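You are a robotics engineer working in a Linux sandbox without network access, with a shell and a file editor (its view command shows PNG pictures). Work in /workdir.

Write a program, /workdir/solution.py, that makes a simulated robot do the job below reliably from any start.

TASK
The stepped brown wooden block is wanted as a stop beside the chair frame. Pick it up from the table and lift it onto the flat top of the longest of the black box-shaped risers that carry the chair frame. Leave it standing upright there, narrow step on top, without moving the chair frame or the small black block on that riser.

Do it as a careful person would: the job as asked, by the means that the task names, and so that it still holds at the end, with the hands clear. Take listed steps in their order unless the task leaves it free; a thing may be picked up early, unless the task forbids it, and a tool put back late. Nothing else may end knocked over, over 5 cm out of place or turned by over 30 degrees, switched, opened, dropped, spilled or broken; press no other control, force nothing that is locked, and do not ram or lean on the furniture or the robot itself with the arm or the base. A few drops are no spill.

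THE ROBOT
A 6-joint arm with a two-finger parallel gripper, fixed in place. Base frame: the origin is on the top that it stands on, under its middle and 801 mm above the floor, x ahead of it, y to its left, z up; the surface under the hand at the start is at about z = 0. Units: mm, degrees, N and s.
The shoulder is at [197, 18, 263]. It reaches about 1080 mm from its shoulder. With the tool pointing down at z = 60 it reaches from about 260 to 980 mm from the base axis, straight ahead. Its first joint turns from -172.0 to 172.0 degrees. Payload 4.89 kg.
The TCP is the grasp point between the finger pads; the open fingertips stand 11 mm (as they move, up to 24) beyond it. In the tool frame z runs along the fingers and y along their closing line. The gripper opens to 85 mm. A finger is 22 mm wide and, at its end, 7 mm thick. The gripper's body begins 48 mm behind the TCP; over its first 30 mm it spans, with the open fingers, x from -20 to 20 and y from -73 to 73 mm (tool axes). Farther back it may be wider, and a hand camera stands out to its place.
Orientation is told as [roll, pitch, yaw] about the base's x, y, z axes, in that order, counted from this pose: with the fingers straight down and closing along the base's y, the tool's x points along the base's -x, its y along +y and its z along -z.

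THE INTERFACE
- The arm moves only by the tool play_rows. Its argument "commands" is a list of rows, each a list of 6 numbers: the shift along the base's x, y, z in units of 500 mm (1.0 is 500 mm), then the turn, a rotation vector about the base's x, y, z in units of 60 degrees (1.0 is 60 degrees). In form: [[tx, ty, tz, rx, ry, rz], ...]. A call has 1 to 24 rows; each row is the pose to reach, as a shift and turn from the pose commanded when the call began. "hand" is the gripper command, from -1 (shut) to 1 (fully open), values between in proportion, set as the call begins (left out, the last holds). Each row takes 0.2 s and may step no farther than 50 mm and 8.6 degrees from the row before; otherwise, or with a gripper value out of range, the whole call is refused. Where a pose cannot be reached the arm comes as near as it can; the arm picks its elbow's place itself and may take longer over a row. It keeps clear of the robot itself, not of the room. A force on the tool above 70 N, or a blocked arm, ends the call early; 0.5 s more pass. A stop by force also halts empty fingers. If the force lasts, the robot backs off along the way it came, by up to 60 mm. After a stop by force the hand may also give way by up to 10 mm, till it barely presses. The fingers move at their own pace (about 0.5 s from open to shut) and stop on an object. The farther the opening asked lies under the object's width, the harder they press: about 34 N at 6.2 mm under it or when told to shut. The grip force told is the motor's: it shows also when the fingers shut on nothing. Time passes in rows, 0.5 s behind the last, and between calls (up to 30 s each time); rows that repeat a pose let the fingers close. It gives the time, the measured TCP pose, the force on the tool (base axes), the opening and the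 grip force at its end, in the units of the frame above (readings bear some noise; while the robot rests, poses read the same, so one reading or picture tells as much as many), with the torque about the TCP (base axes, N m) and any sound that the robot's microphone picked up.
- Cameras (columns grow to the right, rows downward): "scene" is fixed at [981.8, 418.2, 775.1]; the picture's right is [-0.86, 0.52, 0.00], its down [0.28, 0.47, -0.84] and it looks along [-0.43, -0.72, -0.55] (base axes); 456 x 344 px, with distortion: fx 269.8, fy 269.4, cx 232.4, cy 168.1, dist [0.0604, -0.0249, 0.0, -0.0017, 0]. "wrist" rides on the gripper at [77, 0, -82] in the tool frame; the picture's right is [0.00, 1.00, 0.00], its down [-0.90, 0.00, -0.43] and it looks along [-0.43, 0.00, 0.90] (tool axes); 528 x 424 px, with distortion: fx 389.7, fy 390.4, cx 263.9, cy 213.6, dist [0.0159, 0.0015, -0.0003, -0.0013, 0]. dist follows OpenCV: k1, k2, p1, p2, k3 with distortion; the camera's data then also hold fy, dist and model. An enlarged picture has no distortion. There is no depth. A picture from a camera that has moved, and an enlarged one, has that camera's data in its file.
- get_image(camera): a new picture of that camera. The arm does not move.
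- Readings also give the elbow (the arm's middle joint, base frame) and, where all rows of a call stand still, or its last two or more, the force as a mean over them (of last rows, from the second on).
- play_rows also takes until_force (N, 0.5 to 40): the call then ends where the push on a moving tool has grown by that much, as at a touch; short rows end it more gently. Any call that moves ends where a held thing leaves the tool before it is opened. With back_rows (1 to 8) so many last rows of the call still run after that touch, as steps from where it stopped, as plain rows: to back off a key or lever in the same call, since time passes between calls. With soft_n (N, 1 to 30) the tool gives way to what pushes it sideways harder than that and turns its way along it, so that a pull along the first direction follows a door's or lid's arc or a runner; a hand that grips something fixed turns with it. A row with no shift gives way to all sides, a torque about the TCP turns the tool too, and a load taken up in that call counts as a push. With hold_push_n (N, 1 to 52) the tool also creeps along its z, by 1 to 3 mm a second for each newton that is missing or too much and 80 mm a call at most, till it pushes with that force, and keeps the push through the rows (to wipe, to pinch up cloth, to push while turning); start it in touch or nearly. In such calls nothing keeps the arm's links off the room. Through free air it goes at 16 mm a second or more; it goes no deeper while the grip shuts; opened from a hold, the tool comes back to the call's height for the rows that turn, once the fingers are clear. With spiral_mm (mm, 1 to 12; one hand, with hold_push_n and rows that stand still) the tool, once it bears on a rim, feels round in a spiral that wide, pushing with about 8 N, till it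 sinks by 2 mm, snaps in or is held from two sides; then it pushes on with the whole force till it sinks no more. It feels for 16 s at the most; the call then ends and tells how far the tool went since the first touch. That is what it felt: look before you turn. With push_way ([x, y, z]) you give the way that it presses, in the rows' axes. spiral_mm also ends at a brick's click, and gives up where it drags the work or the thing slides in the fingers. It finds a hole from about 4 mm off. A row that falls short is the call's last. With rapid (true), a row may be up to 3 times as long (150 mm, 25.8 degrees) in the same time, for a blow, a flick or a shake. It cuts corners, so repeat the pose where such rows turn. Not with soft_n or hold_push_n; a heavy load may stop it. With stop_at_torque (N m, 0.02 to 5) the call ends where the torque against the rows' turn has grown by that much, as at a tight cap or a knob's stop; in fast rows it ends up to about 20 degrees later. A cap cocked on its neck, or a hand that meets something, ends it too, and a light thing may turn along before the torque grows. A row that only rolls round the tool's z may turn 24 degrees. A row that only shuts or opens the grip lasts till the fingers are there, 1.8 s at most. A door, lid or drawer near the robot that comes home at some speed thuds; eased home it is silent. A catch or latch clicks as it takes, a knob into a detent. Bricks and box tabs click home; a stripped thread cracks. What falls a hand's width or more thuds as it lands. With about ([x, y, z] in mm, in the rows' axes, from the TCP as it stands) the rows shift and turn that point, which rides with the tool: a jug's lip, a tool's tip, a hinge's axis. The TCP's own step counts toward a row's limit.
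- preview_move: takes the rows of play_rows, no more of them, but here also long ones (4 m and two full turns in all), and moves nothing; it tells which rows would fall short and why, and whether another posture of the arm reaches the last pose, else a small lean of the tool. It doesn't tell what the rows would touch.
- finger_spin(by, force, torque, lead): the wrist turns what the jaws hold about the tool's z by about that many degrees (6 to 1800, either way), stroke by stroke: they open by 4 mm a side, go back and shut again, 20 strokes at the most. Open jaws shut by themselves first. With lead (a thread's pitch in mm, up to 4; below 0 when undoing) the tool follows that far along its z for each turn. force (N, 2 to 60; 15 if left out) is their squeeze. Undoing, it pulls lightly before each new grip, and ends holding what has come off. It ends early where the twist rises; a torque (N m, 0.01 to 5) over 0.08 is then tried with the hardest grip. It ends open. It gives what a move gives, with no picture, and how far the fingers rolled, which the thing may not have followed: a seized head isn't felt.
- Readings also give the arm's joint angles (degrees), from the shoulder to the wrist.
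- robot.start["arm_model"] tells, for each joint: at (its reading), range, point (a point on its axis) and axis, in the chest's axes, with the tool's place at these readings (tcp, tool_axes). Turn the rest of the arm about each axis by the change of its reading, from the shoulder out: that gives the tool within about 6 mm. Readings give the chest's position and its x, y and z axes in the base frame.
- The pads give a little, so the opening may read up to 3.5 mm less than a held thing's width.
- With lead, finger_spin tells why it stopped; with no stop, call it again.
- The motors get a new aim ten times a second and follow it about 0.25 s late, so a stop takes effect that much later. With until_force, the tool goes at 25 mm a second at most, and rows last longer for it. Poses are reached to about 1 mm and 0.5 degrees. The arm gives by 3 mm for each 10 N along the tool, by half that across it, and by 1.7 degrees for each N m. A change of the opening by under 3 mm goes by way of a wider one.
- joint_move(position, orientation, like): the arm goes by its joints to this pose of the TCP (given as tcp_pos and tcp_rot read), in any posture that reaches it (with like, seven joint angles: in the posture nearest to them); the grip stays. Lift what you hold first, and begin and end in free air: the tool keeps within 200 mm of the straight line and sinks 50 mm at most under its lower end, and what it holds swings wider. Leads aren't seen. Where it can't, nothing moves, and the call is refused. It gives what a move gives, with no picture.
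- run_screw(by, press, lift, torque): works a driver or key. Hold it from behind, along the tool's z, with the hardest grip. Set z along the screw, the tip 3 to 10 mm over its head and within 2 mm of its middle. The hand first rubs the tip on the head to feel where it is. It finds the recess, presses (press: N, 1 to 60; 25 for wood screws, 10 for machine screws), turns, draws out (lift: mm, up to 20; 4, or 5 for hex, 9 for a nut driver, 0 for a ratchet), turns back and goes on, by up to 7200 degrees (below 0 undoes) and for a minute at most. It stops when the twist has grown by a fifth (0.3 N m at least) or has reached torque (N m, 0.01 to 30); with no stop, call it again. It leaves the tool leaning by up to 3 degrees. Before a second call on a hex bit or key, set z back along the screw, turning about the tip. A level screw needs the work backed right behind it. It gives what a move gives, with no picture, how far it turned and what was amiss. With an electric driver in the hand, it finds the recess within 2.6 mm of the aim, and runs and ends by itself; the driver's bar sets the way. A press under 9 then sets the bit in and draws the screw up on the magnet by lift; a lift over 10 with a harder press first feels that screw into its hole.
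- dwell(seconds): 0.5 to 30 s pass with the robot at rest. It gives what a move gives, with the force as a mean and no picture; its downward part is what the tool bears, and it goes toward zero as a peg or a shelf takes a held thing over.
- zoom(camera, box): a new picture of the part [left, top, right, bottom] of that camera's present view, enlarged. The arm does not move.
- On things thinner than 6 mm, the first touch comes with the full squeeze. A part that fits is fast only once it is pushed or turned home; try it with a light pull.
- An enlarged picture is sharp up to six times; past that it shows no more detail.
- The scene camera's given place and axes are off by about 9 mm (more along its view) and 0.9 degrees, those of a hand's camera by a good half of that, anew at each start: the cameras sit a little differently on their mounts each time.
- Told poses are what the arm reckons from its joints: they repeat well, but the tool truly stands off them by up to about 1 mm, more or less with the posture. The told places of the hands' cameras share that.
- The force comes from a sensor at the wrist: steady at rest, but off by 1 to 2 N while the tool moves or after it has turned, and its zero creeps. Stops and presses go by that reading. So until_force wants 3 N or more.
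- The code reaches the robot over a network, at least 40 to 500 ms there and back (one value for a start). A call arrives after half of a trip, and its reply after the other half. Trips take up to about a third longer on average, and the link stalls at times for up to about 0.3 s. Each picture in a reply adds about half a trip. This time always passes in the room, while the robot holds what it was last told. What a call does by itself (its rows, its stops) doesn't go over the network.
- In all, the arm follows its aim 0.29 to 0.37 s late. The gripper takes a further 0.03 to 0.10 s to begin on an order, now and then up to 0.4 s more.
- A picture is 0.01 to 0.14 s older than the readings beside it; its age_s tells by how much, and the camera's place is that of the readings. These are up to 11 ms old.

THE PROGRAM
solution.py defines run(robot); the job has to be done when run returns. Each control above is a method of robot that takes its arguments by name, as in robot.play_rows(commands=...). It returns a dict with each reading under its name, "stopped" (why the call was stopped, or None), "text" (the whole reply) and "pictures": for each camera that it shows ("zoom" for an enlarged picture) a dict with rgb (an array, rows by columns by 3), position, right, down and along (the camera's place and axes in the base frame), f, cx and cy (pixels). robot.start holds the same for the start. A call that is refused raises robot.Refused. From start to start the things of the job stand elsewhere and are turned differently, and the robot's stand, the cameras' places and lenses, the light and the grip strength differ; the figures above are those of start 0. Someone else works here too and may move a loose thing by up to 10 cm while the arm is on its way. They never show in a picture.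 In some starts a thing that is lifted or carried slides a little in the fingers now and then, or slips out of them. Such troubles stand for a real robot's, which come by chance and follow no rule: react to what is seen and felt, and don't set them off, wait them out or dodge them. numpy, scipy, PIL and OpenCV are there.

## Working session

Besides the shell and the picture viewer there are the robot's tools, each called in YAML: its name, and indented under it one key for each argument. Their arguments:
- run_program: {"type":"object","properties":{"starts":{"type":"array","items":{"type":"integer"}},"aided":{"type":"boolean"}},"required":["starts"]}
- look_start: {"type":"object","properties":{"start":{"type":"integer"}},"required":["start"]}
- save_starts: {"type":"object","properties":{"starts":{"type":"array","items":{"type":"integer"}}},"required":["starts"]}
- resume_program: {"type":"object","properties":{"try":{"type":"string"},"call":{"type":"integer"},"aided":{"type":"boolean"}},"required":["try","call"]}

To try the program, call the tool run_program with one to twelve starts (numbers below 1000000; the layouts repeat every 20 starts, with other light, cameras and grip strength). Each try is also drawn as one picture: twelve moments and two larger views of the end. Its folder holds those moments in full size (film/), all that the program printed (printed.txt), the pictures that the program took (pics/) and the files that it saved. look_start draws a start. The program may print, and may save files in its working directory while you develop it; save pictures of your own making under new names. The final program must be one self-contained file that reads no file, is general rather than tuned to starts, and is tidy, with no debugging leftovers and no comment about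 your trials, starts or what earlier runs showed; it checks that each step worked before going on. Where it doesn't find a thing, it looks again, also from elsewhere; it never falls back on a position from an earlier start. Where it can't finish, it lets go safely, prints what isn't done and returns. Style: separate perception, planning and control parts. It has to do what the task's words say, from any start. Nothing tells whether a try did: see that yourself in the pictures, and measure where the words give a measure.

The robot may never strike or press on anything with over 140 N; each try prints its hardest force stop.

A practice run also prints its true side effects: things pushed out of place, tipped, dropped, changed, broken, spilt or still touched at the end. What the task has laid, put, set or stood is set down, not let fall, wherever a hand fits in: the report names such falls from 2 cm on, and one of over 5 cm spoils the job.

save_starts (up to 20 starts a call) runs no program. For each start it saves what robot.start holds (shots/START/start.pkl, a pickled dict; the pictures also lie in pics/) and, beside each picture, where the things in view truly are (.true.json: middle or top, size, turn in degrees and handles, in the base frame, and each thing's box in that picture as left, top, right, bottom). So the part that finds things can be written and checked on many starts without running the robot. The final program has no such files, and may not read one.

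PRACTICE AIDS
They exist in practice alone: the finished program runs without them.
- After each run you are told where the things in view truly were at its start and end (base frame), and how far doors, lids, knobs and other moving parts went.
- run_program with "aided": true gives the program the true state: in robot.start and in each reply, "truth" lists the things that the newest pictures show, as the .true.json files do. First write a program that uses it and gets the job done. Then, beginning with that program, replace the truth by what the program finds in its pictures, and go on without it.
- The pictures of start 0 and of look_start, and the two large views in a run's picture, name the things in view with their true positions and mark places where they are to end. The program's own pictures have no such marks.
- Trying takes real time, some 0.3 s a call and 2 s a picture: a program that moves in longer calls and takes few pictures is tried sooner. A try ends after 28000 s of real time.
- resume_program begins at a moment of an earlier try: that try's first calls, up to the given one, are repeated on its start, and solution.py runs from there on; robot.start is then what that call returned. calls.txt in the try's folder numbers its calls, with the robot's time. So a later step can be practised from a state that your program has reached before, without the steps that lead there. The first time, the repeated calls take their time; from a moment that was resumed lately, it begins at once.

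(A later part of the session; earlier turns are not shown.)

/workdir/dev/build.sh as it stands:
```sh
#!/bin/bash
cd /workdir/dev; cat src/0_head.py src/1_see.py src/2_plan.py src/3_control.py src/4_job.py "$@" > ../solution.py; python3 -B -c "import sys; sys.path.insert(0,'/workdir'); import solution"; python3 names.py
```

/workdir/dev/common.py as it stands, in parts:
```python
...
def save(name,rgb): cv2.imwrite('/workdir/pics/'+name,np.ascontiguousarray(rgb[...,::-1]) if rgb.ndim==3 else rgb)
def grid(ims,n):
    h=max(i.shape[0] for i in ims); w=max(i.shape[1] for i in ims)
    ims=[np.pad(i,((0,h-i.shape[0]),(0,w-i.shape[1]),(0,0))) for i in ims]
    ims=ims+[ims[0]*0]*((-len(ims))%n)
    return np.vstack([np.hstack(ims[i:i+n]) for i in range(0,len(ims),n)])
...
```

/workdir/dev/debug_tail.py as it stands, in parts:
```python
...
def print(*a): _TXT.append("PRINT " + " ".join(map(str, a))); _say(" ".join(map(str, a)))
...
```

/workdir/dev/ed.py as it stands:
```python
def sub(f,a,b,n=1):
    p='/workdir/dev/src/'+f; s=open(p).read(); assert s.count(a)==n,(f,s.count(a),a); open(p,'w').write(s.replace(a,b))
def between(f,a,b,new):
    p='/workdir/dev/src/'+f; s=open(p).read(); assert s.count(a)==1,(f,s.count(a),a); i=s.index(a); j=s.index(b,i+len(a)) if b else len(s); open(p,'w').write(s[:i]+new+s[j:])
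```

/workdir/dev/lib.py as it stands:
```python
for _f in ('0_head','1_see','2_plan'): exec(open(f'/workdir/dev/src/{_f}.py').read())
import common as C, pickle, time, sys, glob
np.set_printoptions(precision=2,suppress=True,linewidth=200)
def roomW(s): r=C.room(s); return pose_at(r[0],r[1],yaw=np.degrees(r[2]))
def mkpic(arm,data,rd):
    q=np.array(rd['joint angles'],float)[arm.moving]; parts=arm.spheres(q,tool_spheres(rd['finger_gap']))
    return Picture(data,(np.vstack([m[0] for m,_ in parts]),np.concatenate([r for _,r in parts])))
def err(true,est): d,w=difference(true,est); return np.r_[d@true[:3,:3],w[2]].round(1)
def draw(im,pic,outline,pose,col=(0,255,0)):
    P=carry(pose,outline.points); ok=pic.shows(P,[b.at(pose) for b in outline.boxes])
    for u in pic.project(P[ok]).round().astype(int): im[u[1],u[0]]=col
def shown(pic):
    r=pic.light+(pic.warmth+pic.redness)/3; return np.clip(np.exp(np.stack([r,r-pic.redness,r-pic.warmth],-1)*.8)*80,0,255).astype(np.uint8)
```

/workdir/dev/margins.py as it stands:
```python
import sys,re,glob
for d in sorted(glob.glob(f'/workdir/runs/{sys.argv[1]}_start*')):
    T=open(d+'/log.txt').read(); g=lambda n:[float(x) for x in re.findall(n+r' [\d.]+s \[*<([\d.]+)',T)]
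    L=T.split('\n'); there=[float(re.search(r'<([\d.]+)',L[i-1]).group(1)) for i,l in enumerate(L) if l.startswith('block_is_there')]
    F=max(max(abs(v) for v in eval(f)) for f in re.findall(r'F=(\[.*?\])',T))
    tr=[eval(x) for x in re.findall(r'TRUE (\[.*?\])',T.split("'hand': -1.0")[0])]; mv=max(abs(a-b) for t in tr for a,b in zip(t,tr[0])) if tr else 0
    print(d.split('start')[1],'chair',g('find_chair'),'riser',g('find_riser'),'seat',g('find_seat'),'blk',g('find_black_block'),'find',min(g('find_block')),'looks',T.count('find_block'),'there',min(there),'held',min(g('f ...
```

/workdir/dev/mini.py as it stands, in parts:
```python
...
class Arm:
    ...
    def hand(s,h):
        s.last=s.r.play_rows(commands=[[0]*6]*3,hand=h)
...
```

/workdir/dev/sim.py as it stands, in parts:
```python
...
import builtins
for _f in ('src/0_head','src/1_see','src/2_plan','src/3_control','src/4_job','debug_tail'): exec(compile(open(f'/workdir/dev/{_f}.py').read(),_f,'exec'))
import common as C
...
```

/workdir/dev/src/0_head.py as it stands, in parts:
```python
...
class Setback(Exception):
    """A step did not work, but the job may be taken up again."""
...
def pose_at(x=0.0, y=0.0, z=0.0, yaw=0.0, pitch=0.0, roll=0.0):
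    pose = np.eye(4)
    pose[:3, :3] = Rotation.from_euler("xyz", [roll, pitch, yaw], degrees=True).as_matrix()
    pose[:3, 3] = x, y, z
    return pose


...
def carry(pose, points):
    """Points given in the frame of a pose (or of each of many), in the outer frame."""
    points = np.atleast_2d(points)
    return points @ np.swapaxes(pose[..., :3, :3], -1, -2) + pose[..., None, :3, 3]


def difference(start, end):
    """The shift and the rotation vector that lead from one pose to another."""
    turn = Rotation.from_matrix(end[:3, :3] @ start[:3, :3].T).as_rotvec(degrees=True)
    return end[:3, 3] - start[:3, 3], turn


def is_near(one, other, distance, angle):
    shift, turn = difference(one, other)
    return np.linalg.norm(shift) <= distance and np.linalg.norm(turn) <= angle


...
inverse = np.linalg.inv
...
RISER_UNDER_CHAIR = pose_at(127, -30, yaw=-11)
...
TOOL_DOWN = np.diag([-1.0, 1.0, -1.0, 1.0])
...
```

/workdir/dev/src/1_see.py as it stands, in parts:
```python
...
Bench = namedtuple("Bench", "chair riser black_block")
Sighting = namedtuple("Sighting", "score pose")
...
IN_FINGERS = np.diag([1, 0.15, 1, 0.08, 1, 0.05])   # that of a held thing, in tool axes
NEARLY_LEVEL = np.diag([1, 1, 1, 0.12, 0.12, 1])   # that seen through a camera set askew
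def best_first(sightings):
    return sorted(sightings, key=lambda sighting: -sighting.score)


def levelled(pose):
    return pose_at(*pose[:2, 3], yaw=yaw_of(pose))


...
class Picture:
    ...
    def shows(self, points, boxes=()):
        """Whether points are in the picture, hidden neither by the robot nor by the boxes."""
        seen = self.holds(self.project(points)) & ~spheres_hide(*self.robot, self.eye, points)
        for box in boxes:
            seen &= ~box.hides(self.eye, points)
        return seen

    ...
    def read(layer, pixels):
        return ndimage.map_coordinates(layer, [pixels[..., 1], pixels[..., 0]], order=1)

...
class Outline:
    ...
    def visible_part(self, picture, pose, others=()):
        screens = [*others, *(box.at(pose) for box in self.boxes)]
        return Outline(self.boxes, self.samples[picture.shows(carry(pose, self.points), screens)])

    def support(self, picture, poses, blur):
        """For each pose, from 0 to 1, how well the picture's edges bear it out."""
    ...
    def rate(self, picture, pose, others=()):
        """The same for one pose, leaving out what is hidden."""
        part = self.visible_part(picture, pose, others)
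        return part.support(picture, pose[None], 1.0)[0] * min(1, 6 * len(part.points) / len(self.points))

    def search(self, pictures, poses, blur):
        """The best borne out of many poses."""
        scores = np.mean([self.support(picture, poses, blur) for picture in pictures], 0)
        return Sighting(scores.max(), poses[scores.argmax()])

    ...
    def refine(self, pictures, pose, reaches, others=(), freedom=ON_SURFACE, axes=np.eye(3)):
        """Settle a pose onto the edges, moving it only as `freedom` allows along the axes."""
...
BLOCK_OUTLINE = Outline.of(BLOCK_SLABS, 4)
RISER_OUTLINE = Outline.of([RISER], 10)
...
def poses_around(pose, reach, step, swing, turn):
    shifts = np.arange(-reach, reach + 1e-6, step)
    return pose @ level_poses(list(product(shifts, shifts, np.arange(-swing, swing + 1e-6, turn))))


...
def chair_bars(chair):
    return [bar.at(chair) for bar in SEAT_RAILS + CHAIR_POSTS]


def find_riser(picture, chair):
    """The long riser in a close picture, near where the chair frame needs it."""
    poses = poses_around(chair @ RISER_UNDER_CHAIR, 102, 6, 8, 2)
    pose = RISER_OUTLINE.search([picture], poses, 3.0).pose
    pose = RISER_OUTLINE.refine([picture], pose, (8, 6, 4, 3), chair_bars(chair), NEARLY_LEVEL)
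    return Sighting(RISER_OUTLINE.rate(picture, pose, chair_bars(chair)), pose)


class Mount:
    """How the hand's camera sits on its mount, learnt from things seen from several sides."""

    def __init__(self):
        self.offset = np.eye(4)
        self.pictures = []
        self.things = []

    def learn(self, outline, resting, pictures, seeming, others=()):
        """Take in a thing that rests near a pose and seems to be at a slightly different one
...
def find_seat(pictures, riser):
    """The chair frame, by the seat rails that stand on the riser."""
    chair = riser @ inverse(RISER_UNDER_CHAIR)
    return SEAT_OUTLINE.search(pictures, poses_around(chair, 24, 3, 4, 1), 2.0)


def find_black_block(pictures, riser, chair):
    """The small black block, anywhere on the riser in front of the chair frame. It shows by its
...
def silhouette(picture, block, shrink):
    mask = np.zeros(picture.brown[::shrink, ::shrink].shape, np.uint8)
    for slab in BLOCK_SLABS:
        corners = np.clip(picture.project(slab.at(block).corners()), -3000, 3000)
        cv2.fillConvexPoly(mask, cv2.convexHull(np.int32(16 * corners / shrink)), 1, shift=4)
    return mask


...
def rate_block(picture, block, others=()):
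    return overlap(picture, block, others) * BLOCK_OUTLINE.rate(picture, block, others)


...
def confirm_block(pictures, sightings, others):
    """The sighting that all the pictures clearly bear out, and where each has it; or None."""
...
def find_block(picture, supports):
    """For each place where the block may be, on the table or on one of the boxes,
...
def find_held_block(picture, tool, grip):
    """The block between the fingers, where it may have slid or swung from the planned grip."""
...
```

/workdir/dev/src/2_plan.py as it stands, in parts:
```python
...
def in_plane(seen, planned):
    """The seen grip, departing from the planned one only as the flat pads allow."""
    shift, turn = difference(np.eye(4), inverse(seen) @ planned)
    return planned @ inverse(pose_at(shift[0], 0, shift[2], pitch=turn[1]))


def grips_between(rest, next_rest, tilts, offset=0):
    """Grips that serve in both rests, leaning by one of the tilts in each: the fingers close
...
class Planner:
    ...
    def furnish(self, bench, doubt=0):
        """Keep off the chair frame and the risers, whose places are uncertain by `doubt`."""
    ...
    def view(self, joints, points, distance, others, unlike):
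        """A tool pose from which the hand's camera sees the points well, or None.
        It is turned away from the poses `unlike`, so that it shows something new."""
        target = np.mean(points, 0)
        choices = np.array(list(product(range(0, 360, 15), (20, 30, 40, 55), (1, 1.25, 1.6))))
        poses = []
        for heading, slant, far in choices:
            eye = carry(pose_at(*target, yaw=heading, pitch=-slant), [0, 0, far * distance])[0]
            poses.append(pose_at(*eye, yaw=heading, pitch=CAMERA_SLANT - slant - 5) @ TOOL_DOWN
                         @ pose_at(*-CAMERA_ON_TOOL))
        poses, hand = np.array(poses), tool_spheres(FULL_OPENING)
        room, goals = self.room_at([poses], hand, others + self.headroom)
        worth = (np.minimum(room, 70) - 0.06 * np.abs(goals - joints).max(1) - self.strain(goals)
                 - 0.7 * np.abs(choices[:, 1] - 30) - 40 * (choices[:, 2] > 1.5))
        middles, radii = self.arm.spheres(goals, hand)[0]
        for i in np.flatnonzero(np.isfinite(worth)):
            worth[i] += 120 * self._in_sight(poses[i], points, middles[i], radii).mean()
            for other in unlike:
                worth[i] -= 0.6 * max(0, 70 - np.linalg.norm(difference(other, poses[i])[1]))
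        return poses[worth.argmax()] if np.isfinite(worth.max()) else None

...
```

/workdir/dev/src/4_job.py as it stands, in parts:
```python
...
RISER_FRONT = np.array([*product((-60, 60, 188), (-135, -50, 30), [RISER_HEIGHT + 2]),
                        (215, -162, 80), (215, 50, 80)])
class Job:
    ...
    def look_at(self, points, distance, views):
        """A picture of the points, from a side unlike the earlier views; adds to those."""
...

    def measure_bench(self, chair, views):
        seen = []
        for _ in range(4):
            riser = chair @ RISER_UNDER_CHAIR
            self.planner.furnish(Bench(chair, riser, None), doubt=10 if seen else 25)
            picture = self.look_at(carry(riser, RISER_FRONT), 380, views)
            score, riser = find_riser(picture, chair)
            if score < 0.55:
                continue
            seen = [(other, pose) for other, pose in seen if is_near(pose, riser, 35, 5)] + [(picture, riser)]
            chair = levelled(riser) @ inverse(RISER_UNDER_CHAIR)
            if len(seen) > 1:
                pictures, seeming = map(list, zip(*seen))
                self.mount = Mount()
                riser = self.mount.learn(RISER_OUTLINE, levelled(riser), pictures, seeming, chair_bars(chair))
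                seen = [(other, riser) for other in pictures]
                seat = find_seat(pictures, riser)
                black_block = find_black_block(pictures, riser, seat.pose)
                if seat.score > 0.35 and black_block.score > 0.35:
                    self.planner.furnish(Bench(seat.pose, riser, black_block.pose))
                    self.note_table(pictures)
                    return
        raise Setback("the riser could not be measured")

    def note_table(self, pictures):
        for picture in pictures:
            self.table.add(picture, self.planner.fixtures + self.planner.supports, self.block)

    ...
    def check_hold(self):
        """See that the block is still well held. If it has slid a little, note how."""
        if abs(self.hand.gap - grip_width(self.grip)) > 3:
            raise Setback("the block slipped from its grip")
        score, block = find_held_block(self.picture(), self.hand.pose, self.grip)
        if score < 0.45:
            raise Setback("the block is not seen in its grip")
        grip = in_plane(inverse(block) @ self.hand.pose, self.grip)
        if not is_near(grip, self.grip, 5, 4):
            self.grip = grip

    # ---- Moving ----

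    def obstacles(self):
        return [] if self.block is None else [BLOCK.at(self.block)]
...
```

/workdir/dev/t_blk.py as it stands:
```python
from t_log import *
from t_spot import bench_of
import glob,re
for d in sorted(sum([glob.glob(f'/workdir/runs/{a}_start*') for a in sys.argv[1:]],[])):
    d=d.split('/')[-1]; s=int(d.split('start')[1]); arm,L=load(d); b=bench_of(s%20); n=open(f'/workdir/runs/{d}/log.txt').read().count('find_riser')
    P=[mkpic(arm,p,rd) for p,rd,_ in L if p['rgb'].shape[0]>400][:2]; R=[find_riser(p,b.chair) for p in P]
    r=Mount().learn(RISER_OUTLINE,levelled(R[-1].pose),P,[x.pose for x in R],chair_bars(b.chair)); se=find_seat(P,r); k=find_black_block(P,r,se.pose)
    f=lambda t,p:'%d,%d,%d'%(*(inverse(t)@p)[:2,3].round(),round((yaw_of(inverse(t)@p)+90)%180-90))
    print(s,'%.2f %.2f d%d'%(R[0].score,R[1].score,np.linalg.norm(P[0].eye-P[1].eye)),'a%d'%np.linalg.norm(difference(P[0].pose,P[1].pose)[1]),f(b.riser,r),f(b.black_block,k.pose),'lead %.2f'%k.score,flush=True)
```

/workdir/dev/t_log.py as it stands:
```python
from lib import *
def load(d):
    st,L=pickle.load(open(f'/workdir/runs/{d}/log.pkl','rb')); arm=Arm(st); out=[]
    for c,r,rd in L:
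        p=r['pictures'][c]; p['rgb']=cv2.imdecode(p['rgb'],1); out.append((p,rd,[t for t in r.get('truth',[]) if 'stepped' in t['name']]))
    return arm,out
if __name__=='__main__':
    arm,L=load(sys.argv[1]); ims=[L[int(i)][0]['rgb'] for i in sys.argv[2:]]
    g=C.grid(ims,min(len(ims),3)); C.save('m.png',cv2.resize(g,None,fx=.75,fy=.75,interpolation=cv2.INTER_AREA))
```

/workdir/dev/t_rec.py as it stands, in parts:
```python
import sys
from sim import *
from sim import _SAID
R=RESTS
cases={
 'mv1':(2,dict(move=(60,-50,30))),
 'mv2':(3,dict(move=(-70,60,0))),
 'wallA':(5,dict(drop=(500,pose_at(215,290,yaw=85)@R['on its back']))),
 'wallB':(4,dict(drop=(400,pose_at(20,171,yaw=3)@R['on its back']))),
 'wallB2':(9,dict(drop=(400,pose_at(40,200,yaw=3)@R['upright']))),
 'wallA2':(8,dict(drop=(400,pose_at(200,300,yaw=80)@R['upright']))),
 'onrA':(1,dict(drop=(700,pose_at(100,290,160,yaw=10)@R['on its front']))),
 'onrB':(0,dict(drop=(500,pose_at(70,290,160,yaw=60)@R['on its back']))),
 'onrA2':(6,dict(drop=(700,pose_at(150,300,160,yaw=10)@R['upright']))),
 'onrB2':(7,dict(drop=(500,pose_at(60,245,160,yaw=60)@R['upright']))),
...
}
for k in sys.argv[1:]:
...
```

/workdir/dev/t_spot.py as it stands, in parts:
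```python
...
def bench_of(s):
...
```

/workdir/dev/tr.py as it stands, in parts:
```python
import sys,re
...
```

View /workdir/pics/m.png

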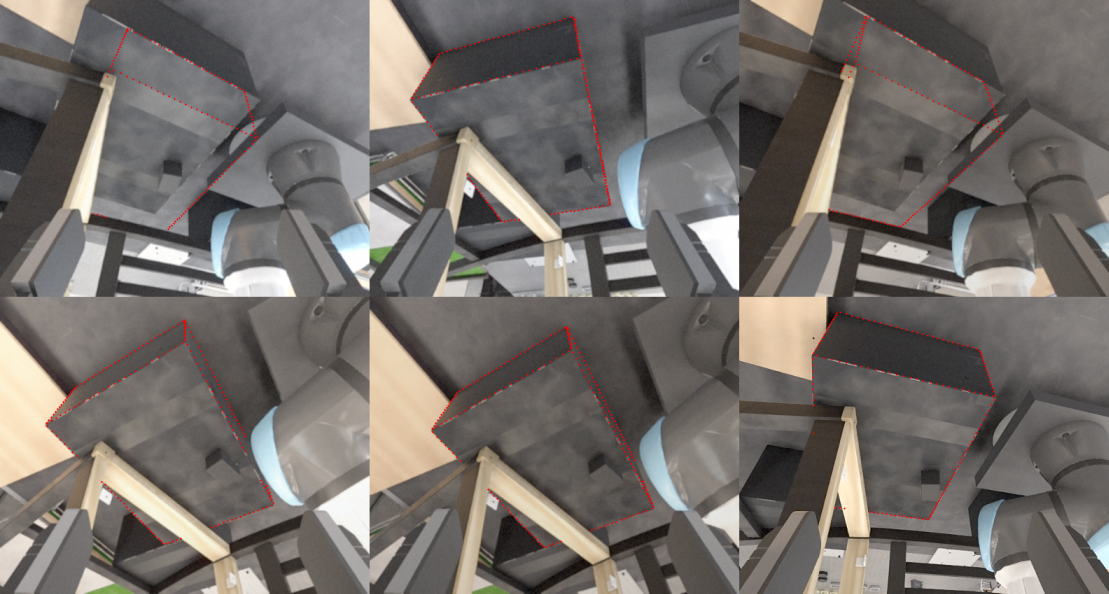

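```bash
cd /workdir/dev; cat > /tmp/e7.py <<'EOF'
import sys; sys.path.insert(0,'/workdir/dev')
from ed import *
between('1_see.py','def find_riser(','class Mount','''def find_riser(pictures, chair):
    """The long riser in close pictures, near where the chair frame needs it:
    how well they bear it out, and where each of them has it."""
    poses, bars = poses_around(chair @ RISER_UNDER_CHAIR, 102, 6, 8, 2), chair_bars(chair)
    scores = sum(RISER_OUTLINE.support(picture, poses, 3.0) for picture in pictures)
    rivals = []
    for _ in range(8):
        guess = poses[scores.argmax()]
        scores[np.linalg.norm(poses[:, :2, 3] - guess[:2, 3], axis=1) < 25] = 0
        seeming = [RISER_OUTLINE.refine([picture], guess, (8, 6, 4, 3), bars, NEARLY_LEVEL)
                   for picture in pictures]
        rates = [RISER_OUTLINE.rate(picture, pose, bars) * is_near(pose, guess, 30, 5)
                 for picture, pose in zip(pictures, seeming)]
        rivals.append((np.mean(rates), seeming))
    return max(rivals, key=lambda rival: rival[0])


''')
between('4_job.py','    def measure_bench(','    def note_table','''    def measure_bench(self, chair, views):
        """Take views from more and more sides till the riser and what is on it are certain."""
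        pictures, doubt = [], 25
        for count in range(1, 6):
            riser = chair @ RISER_UNDER_CHAIR
            self.planner.furnish(Bench(chair, riser, None), doubt)
            pictures.append(self.look_at(carry(riser, RISER_FRONT), 380, views))
            score, seeming = find_riser(pictures, chair)
            if score < 0.53:
                continue
            riser = levelled(seeming[-1])
            chair, doubt = riser @ inverse(RISER_UNDER_CHAIR), 10
            if count > 1:
                self.mount = Mount()
                riser = self.mount.learn(RISER_OUTLINE, riser, pictures, seeming, chair_bars(chair))
                seat = find_seat(pictures, riser)
                black_block = find_black_block(pictures, riser, seat.pose)
                if seat.score > 0.35 and black_block.score > 0.66 / count:
                    self.planner.furnish(Bench(seat.pose, riser, black_block.pose))
                    self.note_table(pictures)
                    return
        raise Setback("the riser could not be measured")

''')
sub('2_plan.py','''                worth[i] -= 0.6 * max(0, 70 - np.linalg.norm(difference(other, poses[i])[1]))
''','''                angle = np.linalg.norm(difference(other, poses[i])[1])
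                worth[i] -= np.interp(angle, (0, 40, 70), (150, 18, 0))
''')
EOF
python3 /tmp/e7.py; ./build.sh debug_tail.py
sed -i 's/R=\[find_riser(p,b.chair) for p in P\]/R0=find_riser(P[:1],b.chair@pose_at(30,-20,yaw=2)); R=find_riser(P,b.chair@pose_at(30,-20,yaw=2))/; s/levelled(R\[-1\].pose),P,\[x.pose for x in R\]/levelled(R[1][-1]),P,R[1]/; s/R\[0\].score,R\[1\].score/R0[0],R[0]/; s/f(b.riser,r),/f(b.riser,R0[1][0]),f(b.riser,r),/' t_blk.py
(python3 t_blk.py 020 015 > /tmp/a.txt & python3 t_blk.py 014 016 > /tmp/b.txt; wait); paste /tmp/a.txt /tmp/b.txt;  (python3 sim.py 30 & python3 sim.py 31; wait)
```

```text
2 0.82 0.77 d103 a18 -2,-9,0 -2,0,0 -4,-1,2 lead 0.31	2 0.81 0.68 d276 a60 -3,-9,0 -1,0,0 -3,0,1 lead 0.49
3 0.68 0.72 d243 a60 -4,1,0 -1,0,0 -3,0,0 lead 0.49	3 0.70 0.74 d244 a59 -4,1,0 -1,-1,0 -3,0,-1 lead 0.50
4 0.67 0.67 d300 a75 1,12,0 0,2,0 0,1,0 lead 0.51	4 0.68 0.68 d299 a75 1,12,0 0,1,0 0,1,0 lead 0.51
8 0.87 0.84 d58 a15 2,-7,-1 -1,0,-1 -4,-1,2 lead 0.13	5 0.86 0.73 d238 a45 -1,-2,-1 2,1,-1 -1,2,0 lead 0.38
20 0.74 0.75 d237 a59 -3,-4,-1 2,1,-1 -1,1,-1 lead 0.54	6 0.79 0.72 d236 a44 -7,-2,-1 0,-1,0 -3,0,0 lead 0.43
21 0.83 0.71 d284 a60 -1,8,-1 -1,2,-1 -2,3,0 lead 0.45	7 0.60 0.62 d285 a75 -3,7,-1 -2,1,0 -2,1,-1 lead 0.50
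22 0.78 0.81 d127 a18 1,0,0 -2,0,0 -4,-1,2 lead 0.37	8 0.83 0.82 d137 a30 0,-8,0 0,0,-1 -3,-1,1 lead 0.37
23 0.72 0.70 d278 a75 1,0,0 0,0,0 -1,0,1 lead 0.41	9 0.62 0.60 d281 a75 0,-1,0 0,1,0 0,1,0 lead 0.47
25 0.81 0.70 d277 a60 -3,7,0 -2,1,0 -2,0,1 lead 0.47	1 0.74 0.76 d93 a17 2,5,0 1,1,0 0,-1,3 lead 0.30
26 0.88 0.84 d91 a10 1,4,0 0,0,0 -2,-1,2 lead 0.18	11 0.77 0.77 d1 a0 6,-1,-1 3,-3,-1 -1,-6,3 lead 0.18
27 0.70 0.71 d241 a59 -7,4,0 -2,-1,0 -3,-1,-1 lead 0.50	12 0.59 0.62 d233 a59 -4,-12,1 -2,3,0 -1,3,0 lead 0.53
28 0.85 0.83 d67 a15 -1,1,0 -1,0,0 -2,-2,2 lead 0.18	13 0.72 0.73 d274 a74 1,-1,-1 -1,1,0 -2,2,0 lead 0.45
29 0.62 0.59 d297 a75 -5,0,0 0,-1,0 0,-1,0 lead 0.44	14 0.77 0.77 d283 a74 -1,-2,0 -3,-1,0 -5,0,-1 lead 0.51
30 0.86 0.85 d14 a0 -8,-8,0 -5,-7,0 -8,-7,2 lead 0.37	19 0.60 0.58 d284 a74 1,-6,0 2,-1,0 1,-1,0 lead 0.50
31 0.77 0.64 d278 a60 -5,0,-1 -1,2,0 -1,2,1 lead 0.54	24 0.61 0.69 d229 a59 0,1,0 -1,1,0 -2,2,0 lead 0.56
32 0.65 0.69 d293 a75 0,10,-1 0,0,0 -1,0,0 lead 0.51	9 0.64 0.60 d281 a75 0,-1,0 0,1,0 -1,1,0 lead 0.47
30  OK [47.0, 319.0, 197.0] {'room': 49, 'riser': 35, 'block': 6, '-fall': 0, '-tip': 0} 33s [upright>riser] DONE
31  OK [48.0, 319.0, 197.0] {'room': 52, 'riser': 35, 'block': 7, '-fall': 0, '-tip': 0} 37s [upright>riser] DONE
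```

```bash
cd /workdir/dev; python3 - <<'EOF'
import sys; sys.path.insert(0,'/workdir/dev')
from ed import *
sub('4_job.py','if score < 0.53:','if score < 0.4 + 0.14 / count:')
import re,glob,numpy as np
E=[]
for d in sorted(glob.glob('/workdir/runs/01[4569]_start*')+glob.glob('/workdir/runs/02*_start*')):
    L=open(d+'/log.txt').read().split('\n')
    for i,l in enumerate(L):
        if l.startswith('find_held') and 'TRUE' in L[i-1]:
            t=eval(re.search(r'TRUE (\[.*?\])',L[i-1]).group(1)); m=re.search(r'<([\d.]+) (\[.*?\])',l); e=np.linalg.norm(np.subtract(eval(m.group(2)),t)); sc=float(m.group(1)); E.append((sc,e))
            if (sc>.45 and e>5) or (sc<.72 and e<=5): print(d.split('/')[-1],L[i-1].split()[2],sc,round(e),L[i+1][15:50] if L[i+1].startswith('PRINT') else '')
E=np.array(E); print(len(E),np.percentile(E[E[:,0]>.45,1],[50,90,99]).round(1))
EOF
```

```text
014_start3 10 0.7 4 
014_start7 8 0.7 4 
015_start3 10 0.66 2 
015_start3 11 0.68 3 
015_start3 12 0.71 3 
015_start3 13 0.69 3 
015_start4 8 0.58 16 the block has slid in the fingers a
016_start1 11 0.66 3 
016_start24 10 0.6 2 
016_start24 11 0.7 2 
016_start24 12 0.69 2 
016_start9 10 0.63 8 the block has slid in the fingers a
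016_start9 15 0.51 12 
016_start9 16 0.74 25 the block has slid in the fingers a
019_start4 11 0.73 12 
020_start30 11 0.67 2 
020_start31 11 0.62 27 the block has slid in the fingers a
020_start32 14 0.69 5 the block has slid in the fingers a
237 [ 1.9  3.3 14.4]
```

```bash
cd /workdir/dev; python3 tr.py 016_start9 | cut -c1-120 | head -18; python3 - <<'EOF'
from t_log import *
ims=[]
for d,k in (('016_start9',15),('016_start9',16),('020_start31',11),('019_start4',11),('016_start24',10),('016_start1',11)):
    arm,L=load(d); p,rd,_=L[k]; pic=mkpic(arm,p,rd); im=p['rgb'].copy(); cs,_=cv2.findContours(np.uint8(pic.brown),cv2.RETR_LIST,cv2.CHAIN_APPROX_NONE); cv2.drawContours(im,cs,-1,(0,255,0),1); ims.append(im)
C.save('m.png',cv2.resize(C.grid(ims,3),None,fx=.6,fy=.6,interpolation=cv2.INTER_AREA))
EOF
```

```text
  The block rests upright; it is to go upright to [281.0
#18 t56 r3 {hand: -1.0}[403,96,38] g36.8 
#19 t58 r2 [403,96,61] g36.8  T [403,96,62] yaw 96 tilt 1 seen0.95 [402,97,62]
#21 t63 r18 [381,-259,62] g36.0  T [395,-257,37] yaw 5 tilt 0 seen0.63 [389,-258,42]
  Setback: the block has slid in the fingers and needs a
#23 t65 r3 {hand: -1.0}[381,-258,62] g36.0 
#24 t67 r12 {until_force: 4}[381,-258,62] g36.0 row 2: the force on the tool
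#25 t68 r3 {hand: 0.46}[381,-258,63] g62.4 
  The block rests upright; it is to go upright to [281.0
#37 t99 r3 {hand: -1.0}[394,-257,37] g36.8 
#38 t101 r2 [394,-257,61] g36.0  T [395,-257,39] yaw 6 tilt 0 seen0.51 [394,-257,51]
#40 t103 r2 [388,-267,73] g36.0  T [388,-267,37] yaw 5 tilt 1 seen0.74 [372,-269,57]
  Setback: the block has slid in the fingers and needs a
#42 t106 r3 {hand: -1.0}[388,-267,73] g36.0 
#43 t107 r15 {until_force: 4}[388,-267,72] g36.0 row 2: the force on the tool
#44 t109 r3 {hand: 0.46}[388,-267,72] g62.4 
  The block rests upright; it is to go upright to [281.0
```

View /workdir/pics/m.png

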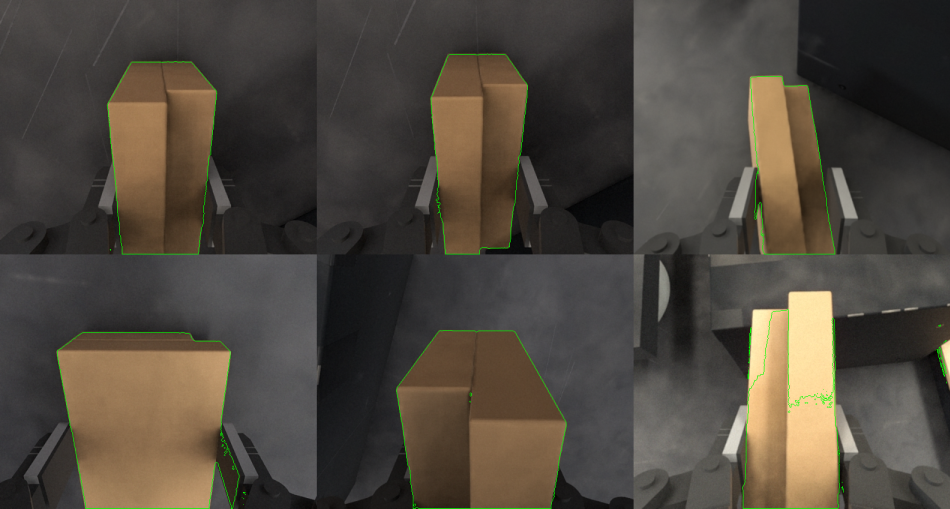

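```bash
cd /workdir/dev; cat > t_glare.py <<'EOF'
from t_log import *
import glob
rows=[]
for d in sorted(glob.glob('/workdir/runs/01[56]_start*')+glob.glob('/workdir/runs/02*_start*')):
    d=d.split('/')[-1]; arm,L=load(d)
    for k,(p,rd,t) in enumerate(L):
        if not t or p['rgb'].shape[0]<400 or t[0]['tilt']>5: continue
        pic=mkpic(arm,p,rd); b=pose_at(*t[0]['centre'],yaw=t[0]['yaw'])
        if np.linalg.norm(pic.eye-b[:3,3])>420 or not pic.shows(b[None,:3,3]+[0,0,37])[0] and rd['finger_gap']>80: continue
        m=cv2.erode(silhouette(pic,b,1),np.ones((25,25),np.uint8))>0
        if m.sum()>300: rows.append((pic.brown[m].mean(),d,k,rd['finger_gap'],np.percentile(pic.warmth[m],[10,90]).round(2).tolist(),np.percentile(pic.redness[m],10).round(2),np.percentile(p['rgb'][m],90,axis=0).tolist()))
rows.sort(); print(len(rows))
for r in rows[:12]: print('%.2f'%r[0],*r[1:4],'%.2f %.2f'%tuple(r[4]),'%.2f'%r[5],r[6])
EOF
python3 t_glare.py
```

```text
301
0.51 020_start30 14 85.3 0.35 0.58 0.09 [249.0, 194.0, 137.0]
0.66 020_start30 11 37.1 0.31 0.56 0.04 [255.0, 207.0, 147.0]
0.74 016_start1 11 37.2 0.36 0.55 0.09 [255.0, 225.0, 164.0]
0.79 015_start8 8 62.0 0.02 0.59 0.01 [218.0, 176.0, 124.0]
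0.81 015_start2 11 37.2 0.03 0.59 0.01 [215.0, 173.0, 124.0]
0.81 015_start2 12 37.2 0.02 0.58 0.01 [218.0, 177.0, 128.0]
0.82 015_start2 10 37.2 0.02 0.58 0.01 [179.0, 141.0, 99.0]
0.83 015_start8 9 37.6 0.03 0.59 0.01 [207.0, 169.0, 119.0]
0.83 015_start8 10 37.6 0.03 0.59 0.01 [203.0, 163.0, 114.0]
0.84 015_start2 13 37.2 0.04 0.58 0.02 [244.0, 197.0, 143.0]
0.84 016_start12 9 36.9 0.02 0.59 0.01 [164.0, 136.0, 99.0]
0.85 015_start2 9 37.2 0.07 0.59 0.02 [201.0, 160.0, 114.0]
```

```bash
cd /workdir/dev; cat > /tmp/e8.py <<'EOF'
import sys; sys.path.insert(0,'/workdir/dev')
from ed import *
between('1_see.py','        self.redness = levels','        middles, radii = robot_spheres','''        redness = levels[..., 0] - levels[..., 1]
        # Where the red is burnt out by glare, green and blue alone have to tell the colour.
        yellowness = self.warmth - redness
        self.brown = np.where(rgb[..., 0] > 235, (yellowness > 0.22) & (yellowness < 0.45),
                              (self.warmth > 0.4) & (self.warmth < 0.78) & (redness > 0.14))
        self.brown &= self.light > -1.1
''')
between('1_see.py','def find_held_block(','class Table','''def find_held_block(picture, tool, grip):
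    """The block between the fingers, where it may have slid or swung from the planned grip."""
    planned = tool @ inverse(grip)
    part = BLOCK_OUTLINE.visible_part(picture, planned)
    guesses = [(planned, 0.04)]
    for depth in range(-4, 37, 8):
        slips = np.array([pose_at(x, 0, z, pitch=pitch) for x, z, pitch
                          in product(range(-24, 25, 3), (depth, depth + 4), range(-30, 31, 5))])
        guesses.append((part.search([picture], tool @ slips @ inverse(grip), 4.0).pose, 0))
    found = []
    for block, credit in guesses:
        block = BLOCK_OUTLINE.refine([picture], block, (12, 8, 5, 3), (), IN_FINGERS, tool[:3, :3])
        found.append(Sighting(rate_block(picture, block) + credit, block))
    return best_first(found)[0]


''')
EOF
python3 /tmp/e8.py; ./build.sh debug_tail.py; python3 - <<'EOF'
from t_log import *
ims=[]
for d,k in (('020_start30',14),('020_start30',11),('016_start1',11),('016_start1',12),('020_start30',15),('016_start1',14)):
    arm,L=load(d); p,rd,_=L[k]; pic=mkpic(arm,p,rd); im=p['rgb'].copy(); im[pic.brown]=im[pic.brown]*[.5,1,.5]; ims.append(im)
C.save('m.png',cv2.resize(C.grid(ims,3),None,fx=.5,fy=.5,interpolation=cv2.INTER_AREA))
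EOF
cat > t_held.py <<'EOF'
from t_log import *
import glob
E=[]
for d in sorted(sum([glob.glob(f'/workdir/runs/{a}*') for a in sys.argv[1:]],[])):
    d=d.split('/')[-1]; arm,L=load(d); grip=None
    for k,(p,rd,t) in enumerate(L):
        if not t or p['rgb'].shape[0]<400: continue
        r=rd['tcp_rot']; tool=pose_at(*rd['tcp_pos'],r[2],r[1],r[0])@TOOL_DOWN; b=pose_at(*t[0]['centre'],yaw=t[0]['yaw'])
        if 55<rd['finger_gap']<70:
            g=inverse(b)@tool; grip=min(grips_between('upright','upright',(0,15,25,32,40)),key=lambda x:np.linalg.norm(difference(x,g)[1]))
        if 33<rd['finger_gap']<40:
            t0=time.time(); s,h=find_held_block(mkpic(arm,p,rd),tool,grip); e=np.linalg.norm(h[:3,3]-b[:3,3]); sl=np.linalg.norm((tool@inverse(grip))[:3,3]-b[:3,3]); E.append((s,e,time.time()-t0))
            if e>8 or s<.72 or sl>5: print(d,k,'%.2f err %d slid %d'%(s,e,sl))
print(len(E),np.percentile(E,[5,50,95],axis=0).round(2).tolist())
EOF
(python3 t_held.py 015 016_start9 016_start1 016_start24 & python3 t_held.py 020_start3 020_start29; wait)
```

```text
020_start30 9 1.00 err 15 slid 0
020_start30 10 1.01 err 14 slid 1
020_start30 11 0.99 err 15 slid 0
020_start30 12 1.00 err 15 slid 0
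020_start30 13 1.01 err 15 slid 0
020_start31 11 0.64 err 24 slid 24
020_start32 8 0.88 err 8 slid 24
020_start32 13 0.89 err 8 slid 1
020_start32 14 0.51 err 9 slid 36
020_start32 19 0.90 err 10 slid 2
020_start32 20 0.90 err 11 slid 2
020_start32 21 0.91 err 10 slid 1
020_start32 22 0.92 err 9 slid 1
020_start32 23 0.92 err 9 slid 1
26 [[0.69, 1.76, 0.62], [0.92, 8.89, 0.67], [1.01, 15.52, 0.83]]
015_start2 9 0.48 err 10 slid 0
015_start2 10 0.36 err 11 slid 0
015_start2 11 0.38 err 11 slid 0
015_start2 12 0.25 err 11 slid 0
015_start2 13 0.24 err 4 slid 0
015_start3 10 0.67 err 2 slid 1
015_start3 12 0.71 err 2 slid 0
015_start3 13 0.69 err 2 slid 0
015_start4 8 0.28 err 14 slid 24
015_start4 13 0.37 err 25 slid 0
015_start4 14 0.43 err 26 slid 0
015_start4 15 0.43 err 34 slid 0
015_start4 16 0.41 err 25 slid 0
015_start4 17 0.37 err 20 slid 0
015_start8 9 0.28 err 101 slid 1
015_start8 10 0.39 err 99 slid 2
015_start8 11 0.33 err 99 slid 2
015_start8 12 0.33 err 103 slid 1
015_start8 13 0.38 err 98 slid 2
016_start11 11 0.33 err 19 slid 1
016_start11 12 0.37 err 17 slid 1
016_start11 13 0.36 err 17 slid 0
016_start11 14 0.35 err 19 slid 1
016_start11 15 0.34 err 20 slid 1
016_start12 8 0.36 err 3 slid 1
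016_start12 9 0.47 err 30 slid 1
016_start12 10 0.32 err 27 slid 1
016_start12 11 0.41 err 27 slid 1
016_start12 12 0.37 err 29 slid 1
016_start14 8 0.78 err 10 slid 1
016_start14 9 0.78 err 9 slid 2
016_start14 10 0.77 err 9 slid 2
016_start14 11 0.81 err 10 slid 1
016_start14 12 0.83 err 10 slid 2
016_start19 8 0.96 err 12 slid 1
016_start19 9 0.65 err 9 slid 1
016_start19 10 0.91 err 11 slid 1
016_start19 11 0.85 err 11 slid 1
016_start19 12 0.88 err 10 slid 1
016_start19 13 0.90 err 10 slid 1
016_start19 14 0.92 err 11 slid 1
016_start24 8 0.82 err 9 slid 0
016_start24 9 0.68 err 8 slid 0
016_start24 10 0.60 err 9 slid 0
016_start24 11 0.70 err 9 slid 0
016_start24 12 0.69 err 8 slid 0
016_start9 10 0.78 err 3 slid 29
016_start9 15 0.86 err 2 slid 22
016_start9 16 0.68 err 39 slid 35
65 [[0.29, 2.03, 0.59], [0.69, 10.29, 0.65], [0.96, 99.05, 0.75]]
```

View /workdir/pics/m.png

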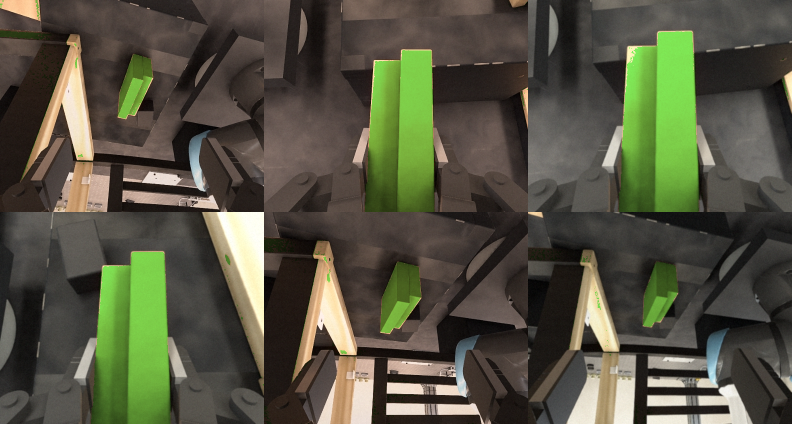

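```bash
cd /workdir/dev; python3 - <<'EOF'
s=open('t_held.py').read()
s=s.replace("import glob","import glob\nfrom t_spot import bench_of")
s=s.replace("grip=None\n","""grip=None
    B=bench_of(int(d.split('start')[1])%20); sc=[i for i,x in enumerate(L) if x[0]['rgb'].shape[0]<400]; M=Mount()
    P=[mkpic(arm,*x[:2]) for x in L[1:sc[1]]]; R=find_riser(P,B.chair); M.learn(RISER_OUTLINE,levelled(R[1][-1]),P,R[1],chair_bars(B.chair))
    P=[mkpic(arm,*x[:2]) for x in L[sc[1]+1:sc[1]+3]]
    for q in P: q.pose=q.told@M.offset
    c=confirm_block(P,sum([next(find_block(q,[])) for q in P],[]),[]); M.learn(BLOCK_OUTLINE,c[0],P,c[1])
""")
s=s.replace("s,h=find_held_block(mkpic(arm,p,rd),","q=mkpic(arm,p,rd); q.pose=q.told@M.offset; s,h=find_held_block(q,").replace("e>8 or","e>4 or")
open('t_held.py','w').write(s)
EOF
(python3 t_held.py 015 016_start9 016_start24 > /tmp/a.txt & python3 t_held.py 016_start1 020_start3 020_start29 >/tmp/b.txt; wait); head -20 /tmp/a.txt /tmp/b.txt
```

```text
==> /tmp/a.txt <==
015_start3 10 0.66 err 2 slid 1
015_start3 11 0.68 err 2 slid 1
015_start3 12 0.71 err 3 slid 0
015_start3 13 0.69 err 2 slid 0
015_start4 8 0.88 err 1 slid 24
016_start24 10 0.60 err 1 slid 0
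016_start24 11 0.70 err 2 slid 0
016_start24 12 0.69 err 1 slid 0
016_start9 10 0.74 err 3 slid 29
016_start9 15 0.86 err 0 slid 22
016_start9 16 0.85 err 1 slid 35
33 [[0.67, 0.61, 0.51], [0.9, 1.53, 0.57], [1.02, 3.14, 0.89]]

==> /tmp/b.txt <==
020_start31 11 0.66 err 30 slid 24
020_start32 8 0.88 err 1 slid 24
020_start32 14 0.74 err 4 slid 36
58 [[0.84, 0.77, 0.48], [0.94, 1.91, 0.59], [1.01, 3.51, 0.9]]
```

```bash
cd /workdir/dev; python3 - <<'EOF'
import sys; sys.path.insert(0,'/workdir/dev')
from ed import *
sub('4_job.py','''        if score < 0.45:
            raise Setback("the block is not seen in its grip")
        grip = in_plane(inverse(block) @ self.hand.pose, self.grip)
        if not is_near(grip, self.grip, 5, 4):
            self.grip = grip
''','''        grip = in_plane(inverse(block) @ self.hand.pose, self.grip)
        slid = not is_near(grip, self.grip, 5, 4)
        if score < (0.7 if slid else 0.45):
            raise Setback("the block is not seen in its grip")
        if slid:
            self.grip = grip
''')
EOF
./build.sh debug_tail.py; sed -i "s/g('find_riser')/re.findall(r'find_riser \\\\S+ \\\\[([\\\\d.]+)',T)/" margins.py; (python3 t_rec.py slide & python3 t_rec.py mv2; wait)
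```

```text
11 slide OK [47.0, 319.0, 197.0] {'room': 52, 'riser': 42, 'block': 6, '-fall': 0, '-tip': 0} 35s [upright>riser] DONE
3 mv2 OK [57.0, 302.0, 197.0] {'room': 40, 'riser': 18, 'block': 7, '-fall': 0, '-tip': 0} 38s [upright>riser] moved [upright>riser] DONE
```

run_program:
  starts: [31,30,36,37,41,42,45,46,33,35]
  aided: true

```text
start 31: the program ran to its end; ended at 105 s after 40 calls; force stops 0; side effects: none; picture: runs/021_start31/film.png
truly, at the start (base frame, mm): stepped wooden block middle [385.0, -176.0, 37.0], turned -121.0 degrees; long riser top top [-40.0, 300.0, 159.0], turned 0.0 degrees; chair frame middle [-146.0, 367.0, 366.0], turned 11.0 degrees; long stop block middle [-42.0, 272.0, 178.0], turned 14.0 degrees; long riser block middle [-16.0, 362.0, 80.0], turned 0.0 degrees
truly, at the end (base frame, mm): stepped wooden block middle [49.0, 315.0, 197.0], turned -178.0 degrees; long riser top top [-40.0, 300.0, 159.0], turned 0.0 degrees; chair frame middle [-146.0, 367.0, 366.0], turned 11.0 degrees; long stop block middle [-42.0, 272.0, 178.0], turned 14.0 degrees; long riser block middle [-16.0, 362.0, 80.0], turned 0.0 degrees
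[upright>riser] DONE

start 30: the program ran to its end; ended at 108 s after 39 calls; force stops 0; side effects: none; picture: runs/021_start30/film.png
truly, at the start (base frame, mm): stepped wooden block middle [331.0, -246.0, 37.0], turned -13.0 degrees; long riser top top [-40.0, 300.0, 159.0], turned 0.0 degrees; chair frame middle [-146.0, 367.0, 366.0], turned 11.0 degrees; long stop block middle [-42.0, 272.0, 178.0], turned 14.0 degrees; long spacer block middle [500.0, -150.0, 25.0], turned 0.0 degrees
truly, at the end (base frame, mm): stepped wooden block middle [47.0, 315.0, 197.0], turned -2.0 degrees; long riser top top [-40.0, 300.0, 159.0], turned 0.0 degrees; chair frame middle [-146.0, 367.0, 366.0], turned 11.0 degrees; long stop block middle [-42.0, 272.0, 178.0], turned 14.0 degrees; long riser block middle [-16.0, 362.0, 80.0], turned 0.0 degrees
[upright>riser] DONE

start 36: the program ran to its end; ended at 101 s after 39 calls; force stops 0; side effects: none; picture: runs/021_start36/film.png
truly, at the start (base frame, mm): stepped wooden block middle [368.0, -208.0, 37.0], turned -164.0 degrees; long riser top top [-40.0, 300.0, 159.0], turned 0.0 degrees; chair frame middle [-146.0, 367.0, 366.0], turned 11.0 degrees; long stop block middle [-42.0, 272.0, 178.0], turned 14.0 degrees; long riser block middle [-16.0, 362.0, 80.0], turned 0.0 degrees; seat board middle [240.0, 693.0, 39.0], turned 0.0 degrees
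truly, at the end (base frame, mm): stepped wooden block middle [48.0, 297.0, 197.0], turned -159.0 degrees; chair frame middle [-146.0, 367.0, 366.0], turned 11.0 degrees; long stop block middle [-42.0, 272.0, 178.0], turned 14.0 degrees; long riser block middle [-16.0, 362.0, 80.0], turned 0.0 degrees
[upright>riser] DONE

start 37: the program ran to its end; ended at 168 s after 59 calls; force stops 0; side effects: none; picture: runs/021_start37/film.png
truly, at the start (base frame, mm): stepped wooden block middle [402.0, -154.0, 37.0], turned 37.0 degrees; long riser top top [-40.0, 300.0, 159.0], turned 0.0 degrees; chair frame middle [-146.0, 367.0, 366.0], turned 11.0 degrees; long stop block middle [-42.0, 272.0, 178.0], turned 14.0 degrees
truly, at the end (base frame, mm): stepped wooden block middle [49.0, 316.0, 197.0], turned -3.0 degrees; long riser top top [-40.0, 300.0, 159.0], turned 0.0 degrees; chair frame middle [-146.0, 367.0, 366.0], turned 11.0 degrees; long stop block middle [-42.0, 272.0, 178.0], turned 14.0 degrees; long riser block middle [-16.0, 362.0, 80.0], turned 0.0 degrees
[upright>riser] regrip [upright>riser] DONE

start 41: the program ran to its end; ended at 121 s after 39 calls; force stops 0; side effects: none; picture: runs/021_start41/film.png
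truly, at the start (base frame, mm): stepped wooden block middle [367.0, -181.0, 37.0], turned -117.0 degrees; long riser top top [-40.0, 300.0, 159.0], turned 0.0 degrees; chair frame middle [-146.0, 367.0, 366.0], turned 11.0 degrees; long stop block middle [-42.0, 272.0, 178.0], turned 14.0 degrees
truly, at the end (base frame, mm): stepped wooden block middle [48.0, 314.0, 197.0], turned -2.0 degrees; long riser top top [-40.0, 300.0, 159.0], turned 0.0 degrees; chair frame middle [-146.0, 367.0, 366.0], turned 11.0 degrees; long stop block middle [-42.0, 272.0, 178.0], turned 14.0 degrees; long riser block middle [-16.0, 362.0, 80.0], turned 0.0 degrees
[upright>riser] DONE

start 42: the program ran to its end; ended at 103 s after 39 calls; force stops 0; side effects: none; picture: runs/021_start42/film.png
truly, at the start (base frame, mm): stepped wooden block middle [406.0, -178.0, 37.0], turned 149.0 degrees; long riser top top [-40.0, 300.0, 159.0], turned 0.0 degrees; chair frame middle [-146.0, 367.0, 366.0], turned 11.0 degrees; long stop block middle [-42.0, 272.0, 178.0], turned 14.0 degrees
truly, at the end (base frame, mm): stepped wooden block middle [48.0, 315.0, 197.0], turned -179.0 degrees; long riser top top [-40.0, 300.0, 159.0], turned 0.0 degrees; chair frame middle [-146.0, 367.0, 366.0], turned 11.0 degrees; long stop block middle [-42.0, 272.0, 178.0], turned 14.0 degrees; long riser block middle [-16.0, 362.0, 80.0], turned 0.0 degrees
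[upright>riser] DONE

start 45: the program ran to its end; ended at 108 s after 39 calls; force stops 0; side effects: none; picture: runs/021_start45/film.png
truly, at the start (base frame, mm): stepped wooden block middle [306.0, -228.0, 37.0], turned 56.0 degrees; long riser top top [-40.0, 300.0, 159.0], turned 0.0 degrees; chair frame middle [-146.0, 367.0, 366.0], turned 11.0 degrees; long stop block middle [-42.0, 272.0, 178.0], turned 14.0 degrees
truly, at the end (base frame, mm): stepped wooden block middle [49.0, 314.0, 197.0], turned -3.0 degrees; long riser top top [-40.0, 300.0, 159.0], turned 0.0 degrees; chair frame middle [-146.0, 367.0, 366.0], turned 11.0 degrees; long stop block middle [-42.0, 272.0, 178.0], turned 14.0 degrees; long riser block middle [-16.0, 362.0, 80.0], turned 0.0 degrees
[upright>riser] DONE

start 46: the program ran to its end; ended at 126 s after 41 calls; force stops 0; side effects: none; picture: runs/021_start46/film.png
truly, at the start (base frame, mm): stepped wooden block middle [301.0, -230.0, 37.0], turned -152.0 degrees; long riser top top [-40.0, 300.0, 159.0], turned 0.0 degrees; chair frame middle [-146.0, 367.0, 366.0], turned 11.0 degrees; long stop block middle [-42.0, 272.0, 178.0], turned 14.0 degrees; long spacer block middle [500.0, -150.0, 25.0], turned 0.0 degrees
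truly, at the end (base frame, mm): stepped wooden block middle [50.0, 314.0, 197.0], turned -177.0 degrees; long riser top top [-40.0, 300.0, 159.0], turned 0.0 degrees; chair frame middle [-146.0, 367.0, 366.0], turned 11.0 degrees; long stop block middle [-42.0, 272.0, 178.0], turned 14.0 degrees; long riser block middle [-16.0, 362.0, 80.0], turned 0.0 degrees
[upright>riser] DONE

start 33: the program ran to its end; ended at 90 s after 35 calls; force stops 0; side effects: none; picture: runs/021_start33/film.png
truly, at the start (base frame, mm): stepped wooden block middle [491.0, 88.0, 37.0], turned -44.0 degrees; long riser top top [382.0, -523.0, 159.0], turned 135.0 degrees; chair frame middle [409.0, -646.0, 366.0], turned 146.0 degrees; long stop block middle [403.0, -505.0, 178.0], turned 149.0 degrees; long riser block middle [321.0, -550.0, 80.0], turned 135.0 degrees
truly, at the end (base frame, mm): stepped wooden block middle [314.0, -457.0, 197.0], turned -165.0 degrees; long riser top top [382.0, -523.0, 159.0], turned 135.0 degrees; chair frame middle [409.0, -646.0, 366.0], turned 146.0 degrees; long stop block middle [403.0, -505.0, 178.0], turned 149.0 degrees; long riser block middle [321.0, -550.0, 80.0], turned 135.0 degrees
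[upright>riser] DONE

start 35: the program ran to its end; ended at 84 s after 34 calls; force stops 0; side effects: none; picture: runs/021_start35/film.png
truly, at the start (base frame, mm): stepped wooden block middle [547.0, 9.0, 37.0], turned -34.0 degrees; long riser top top [417.0, -488.0, 159.0], turned 135.0 degrees; chair frame middle [444.0, -611.0, 366.0], turned 146.0 degrees; long stop block middle [438.0, -470.0, 178.0], turned 149.0 degrees; long riser block middle [356.0, -515.0, 80.0], turned 135.0 degrees
truly, at the end (base frame, mm): stepped wooden block middle [348.0, -422.0, 197.0], turned -165.0 degrees; long riser top top [417.0, -488.0, 159.0], turned 135.0 degrees; chair frame middle [433.0, -603.0, 366.0], turned 146.0 degrees; long stop block middle [438.0, -470.0, 178.0], turned 149.0 degrees; long riser block middle [356.0, -515.0, 80.0], turned 135.0 degrees
[upright>riser] DONE
```

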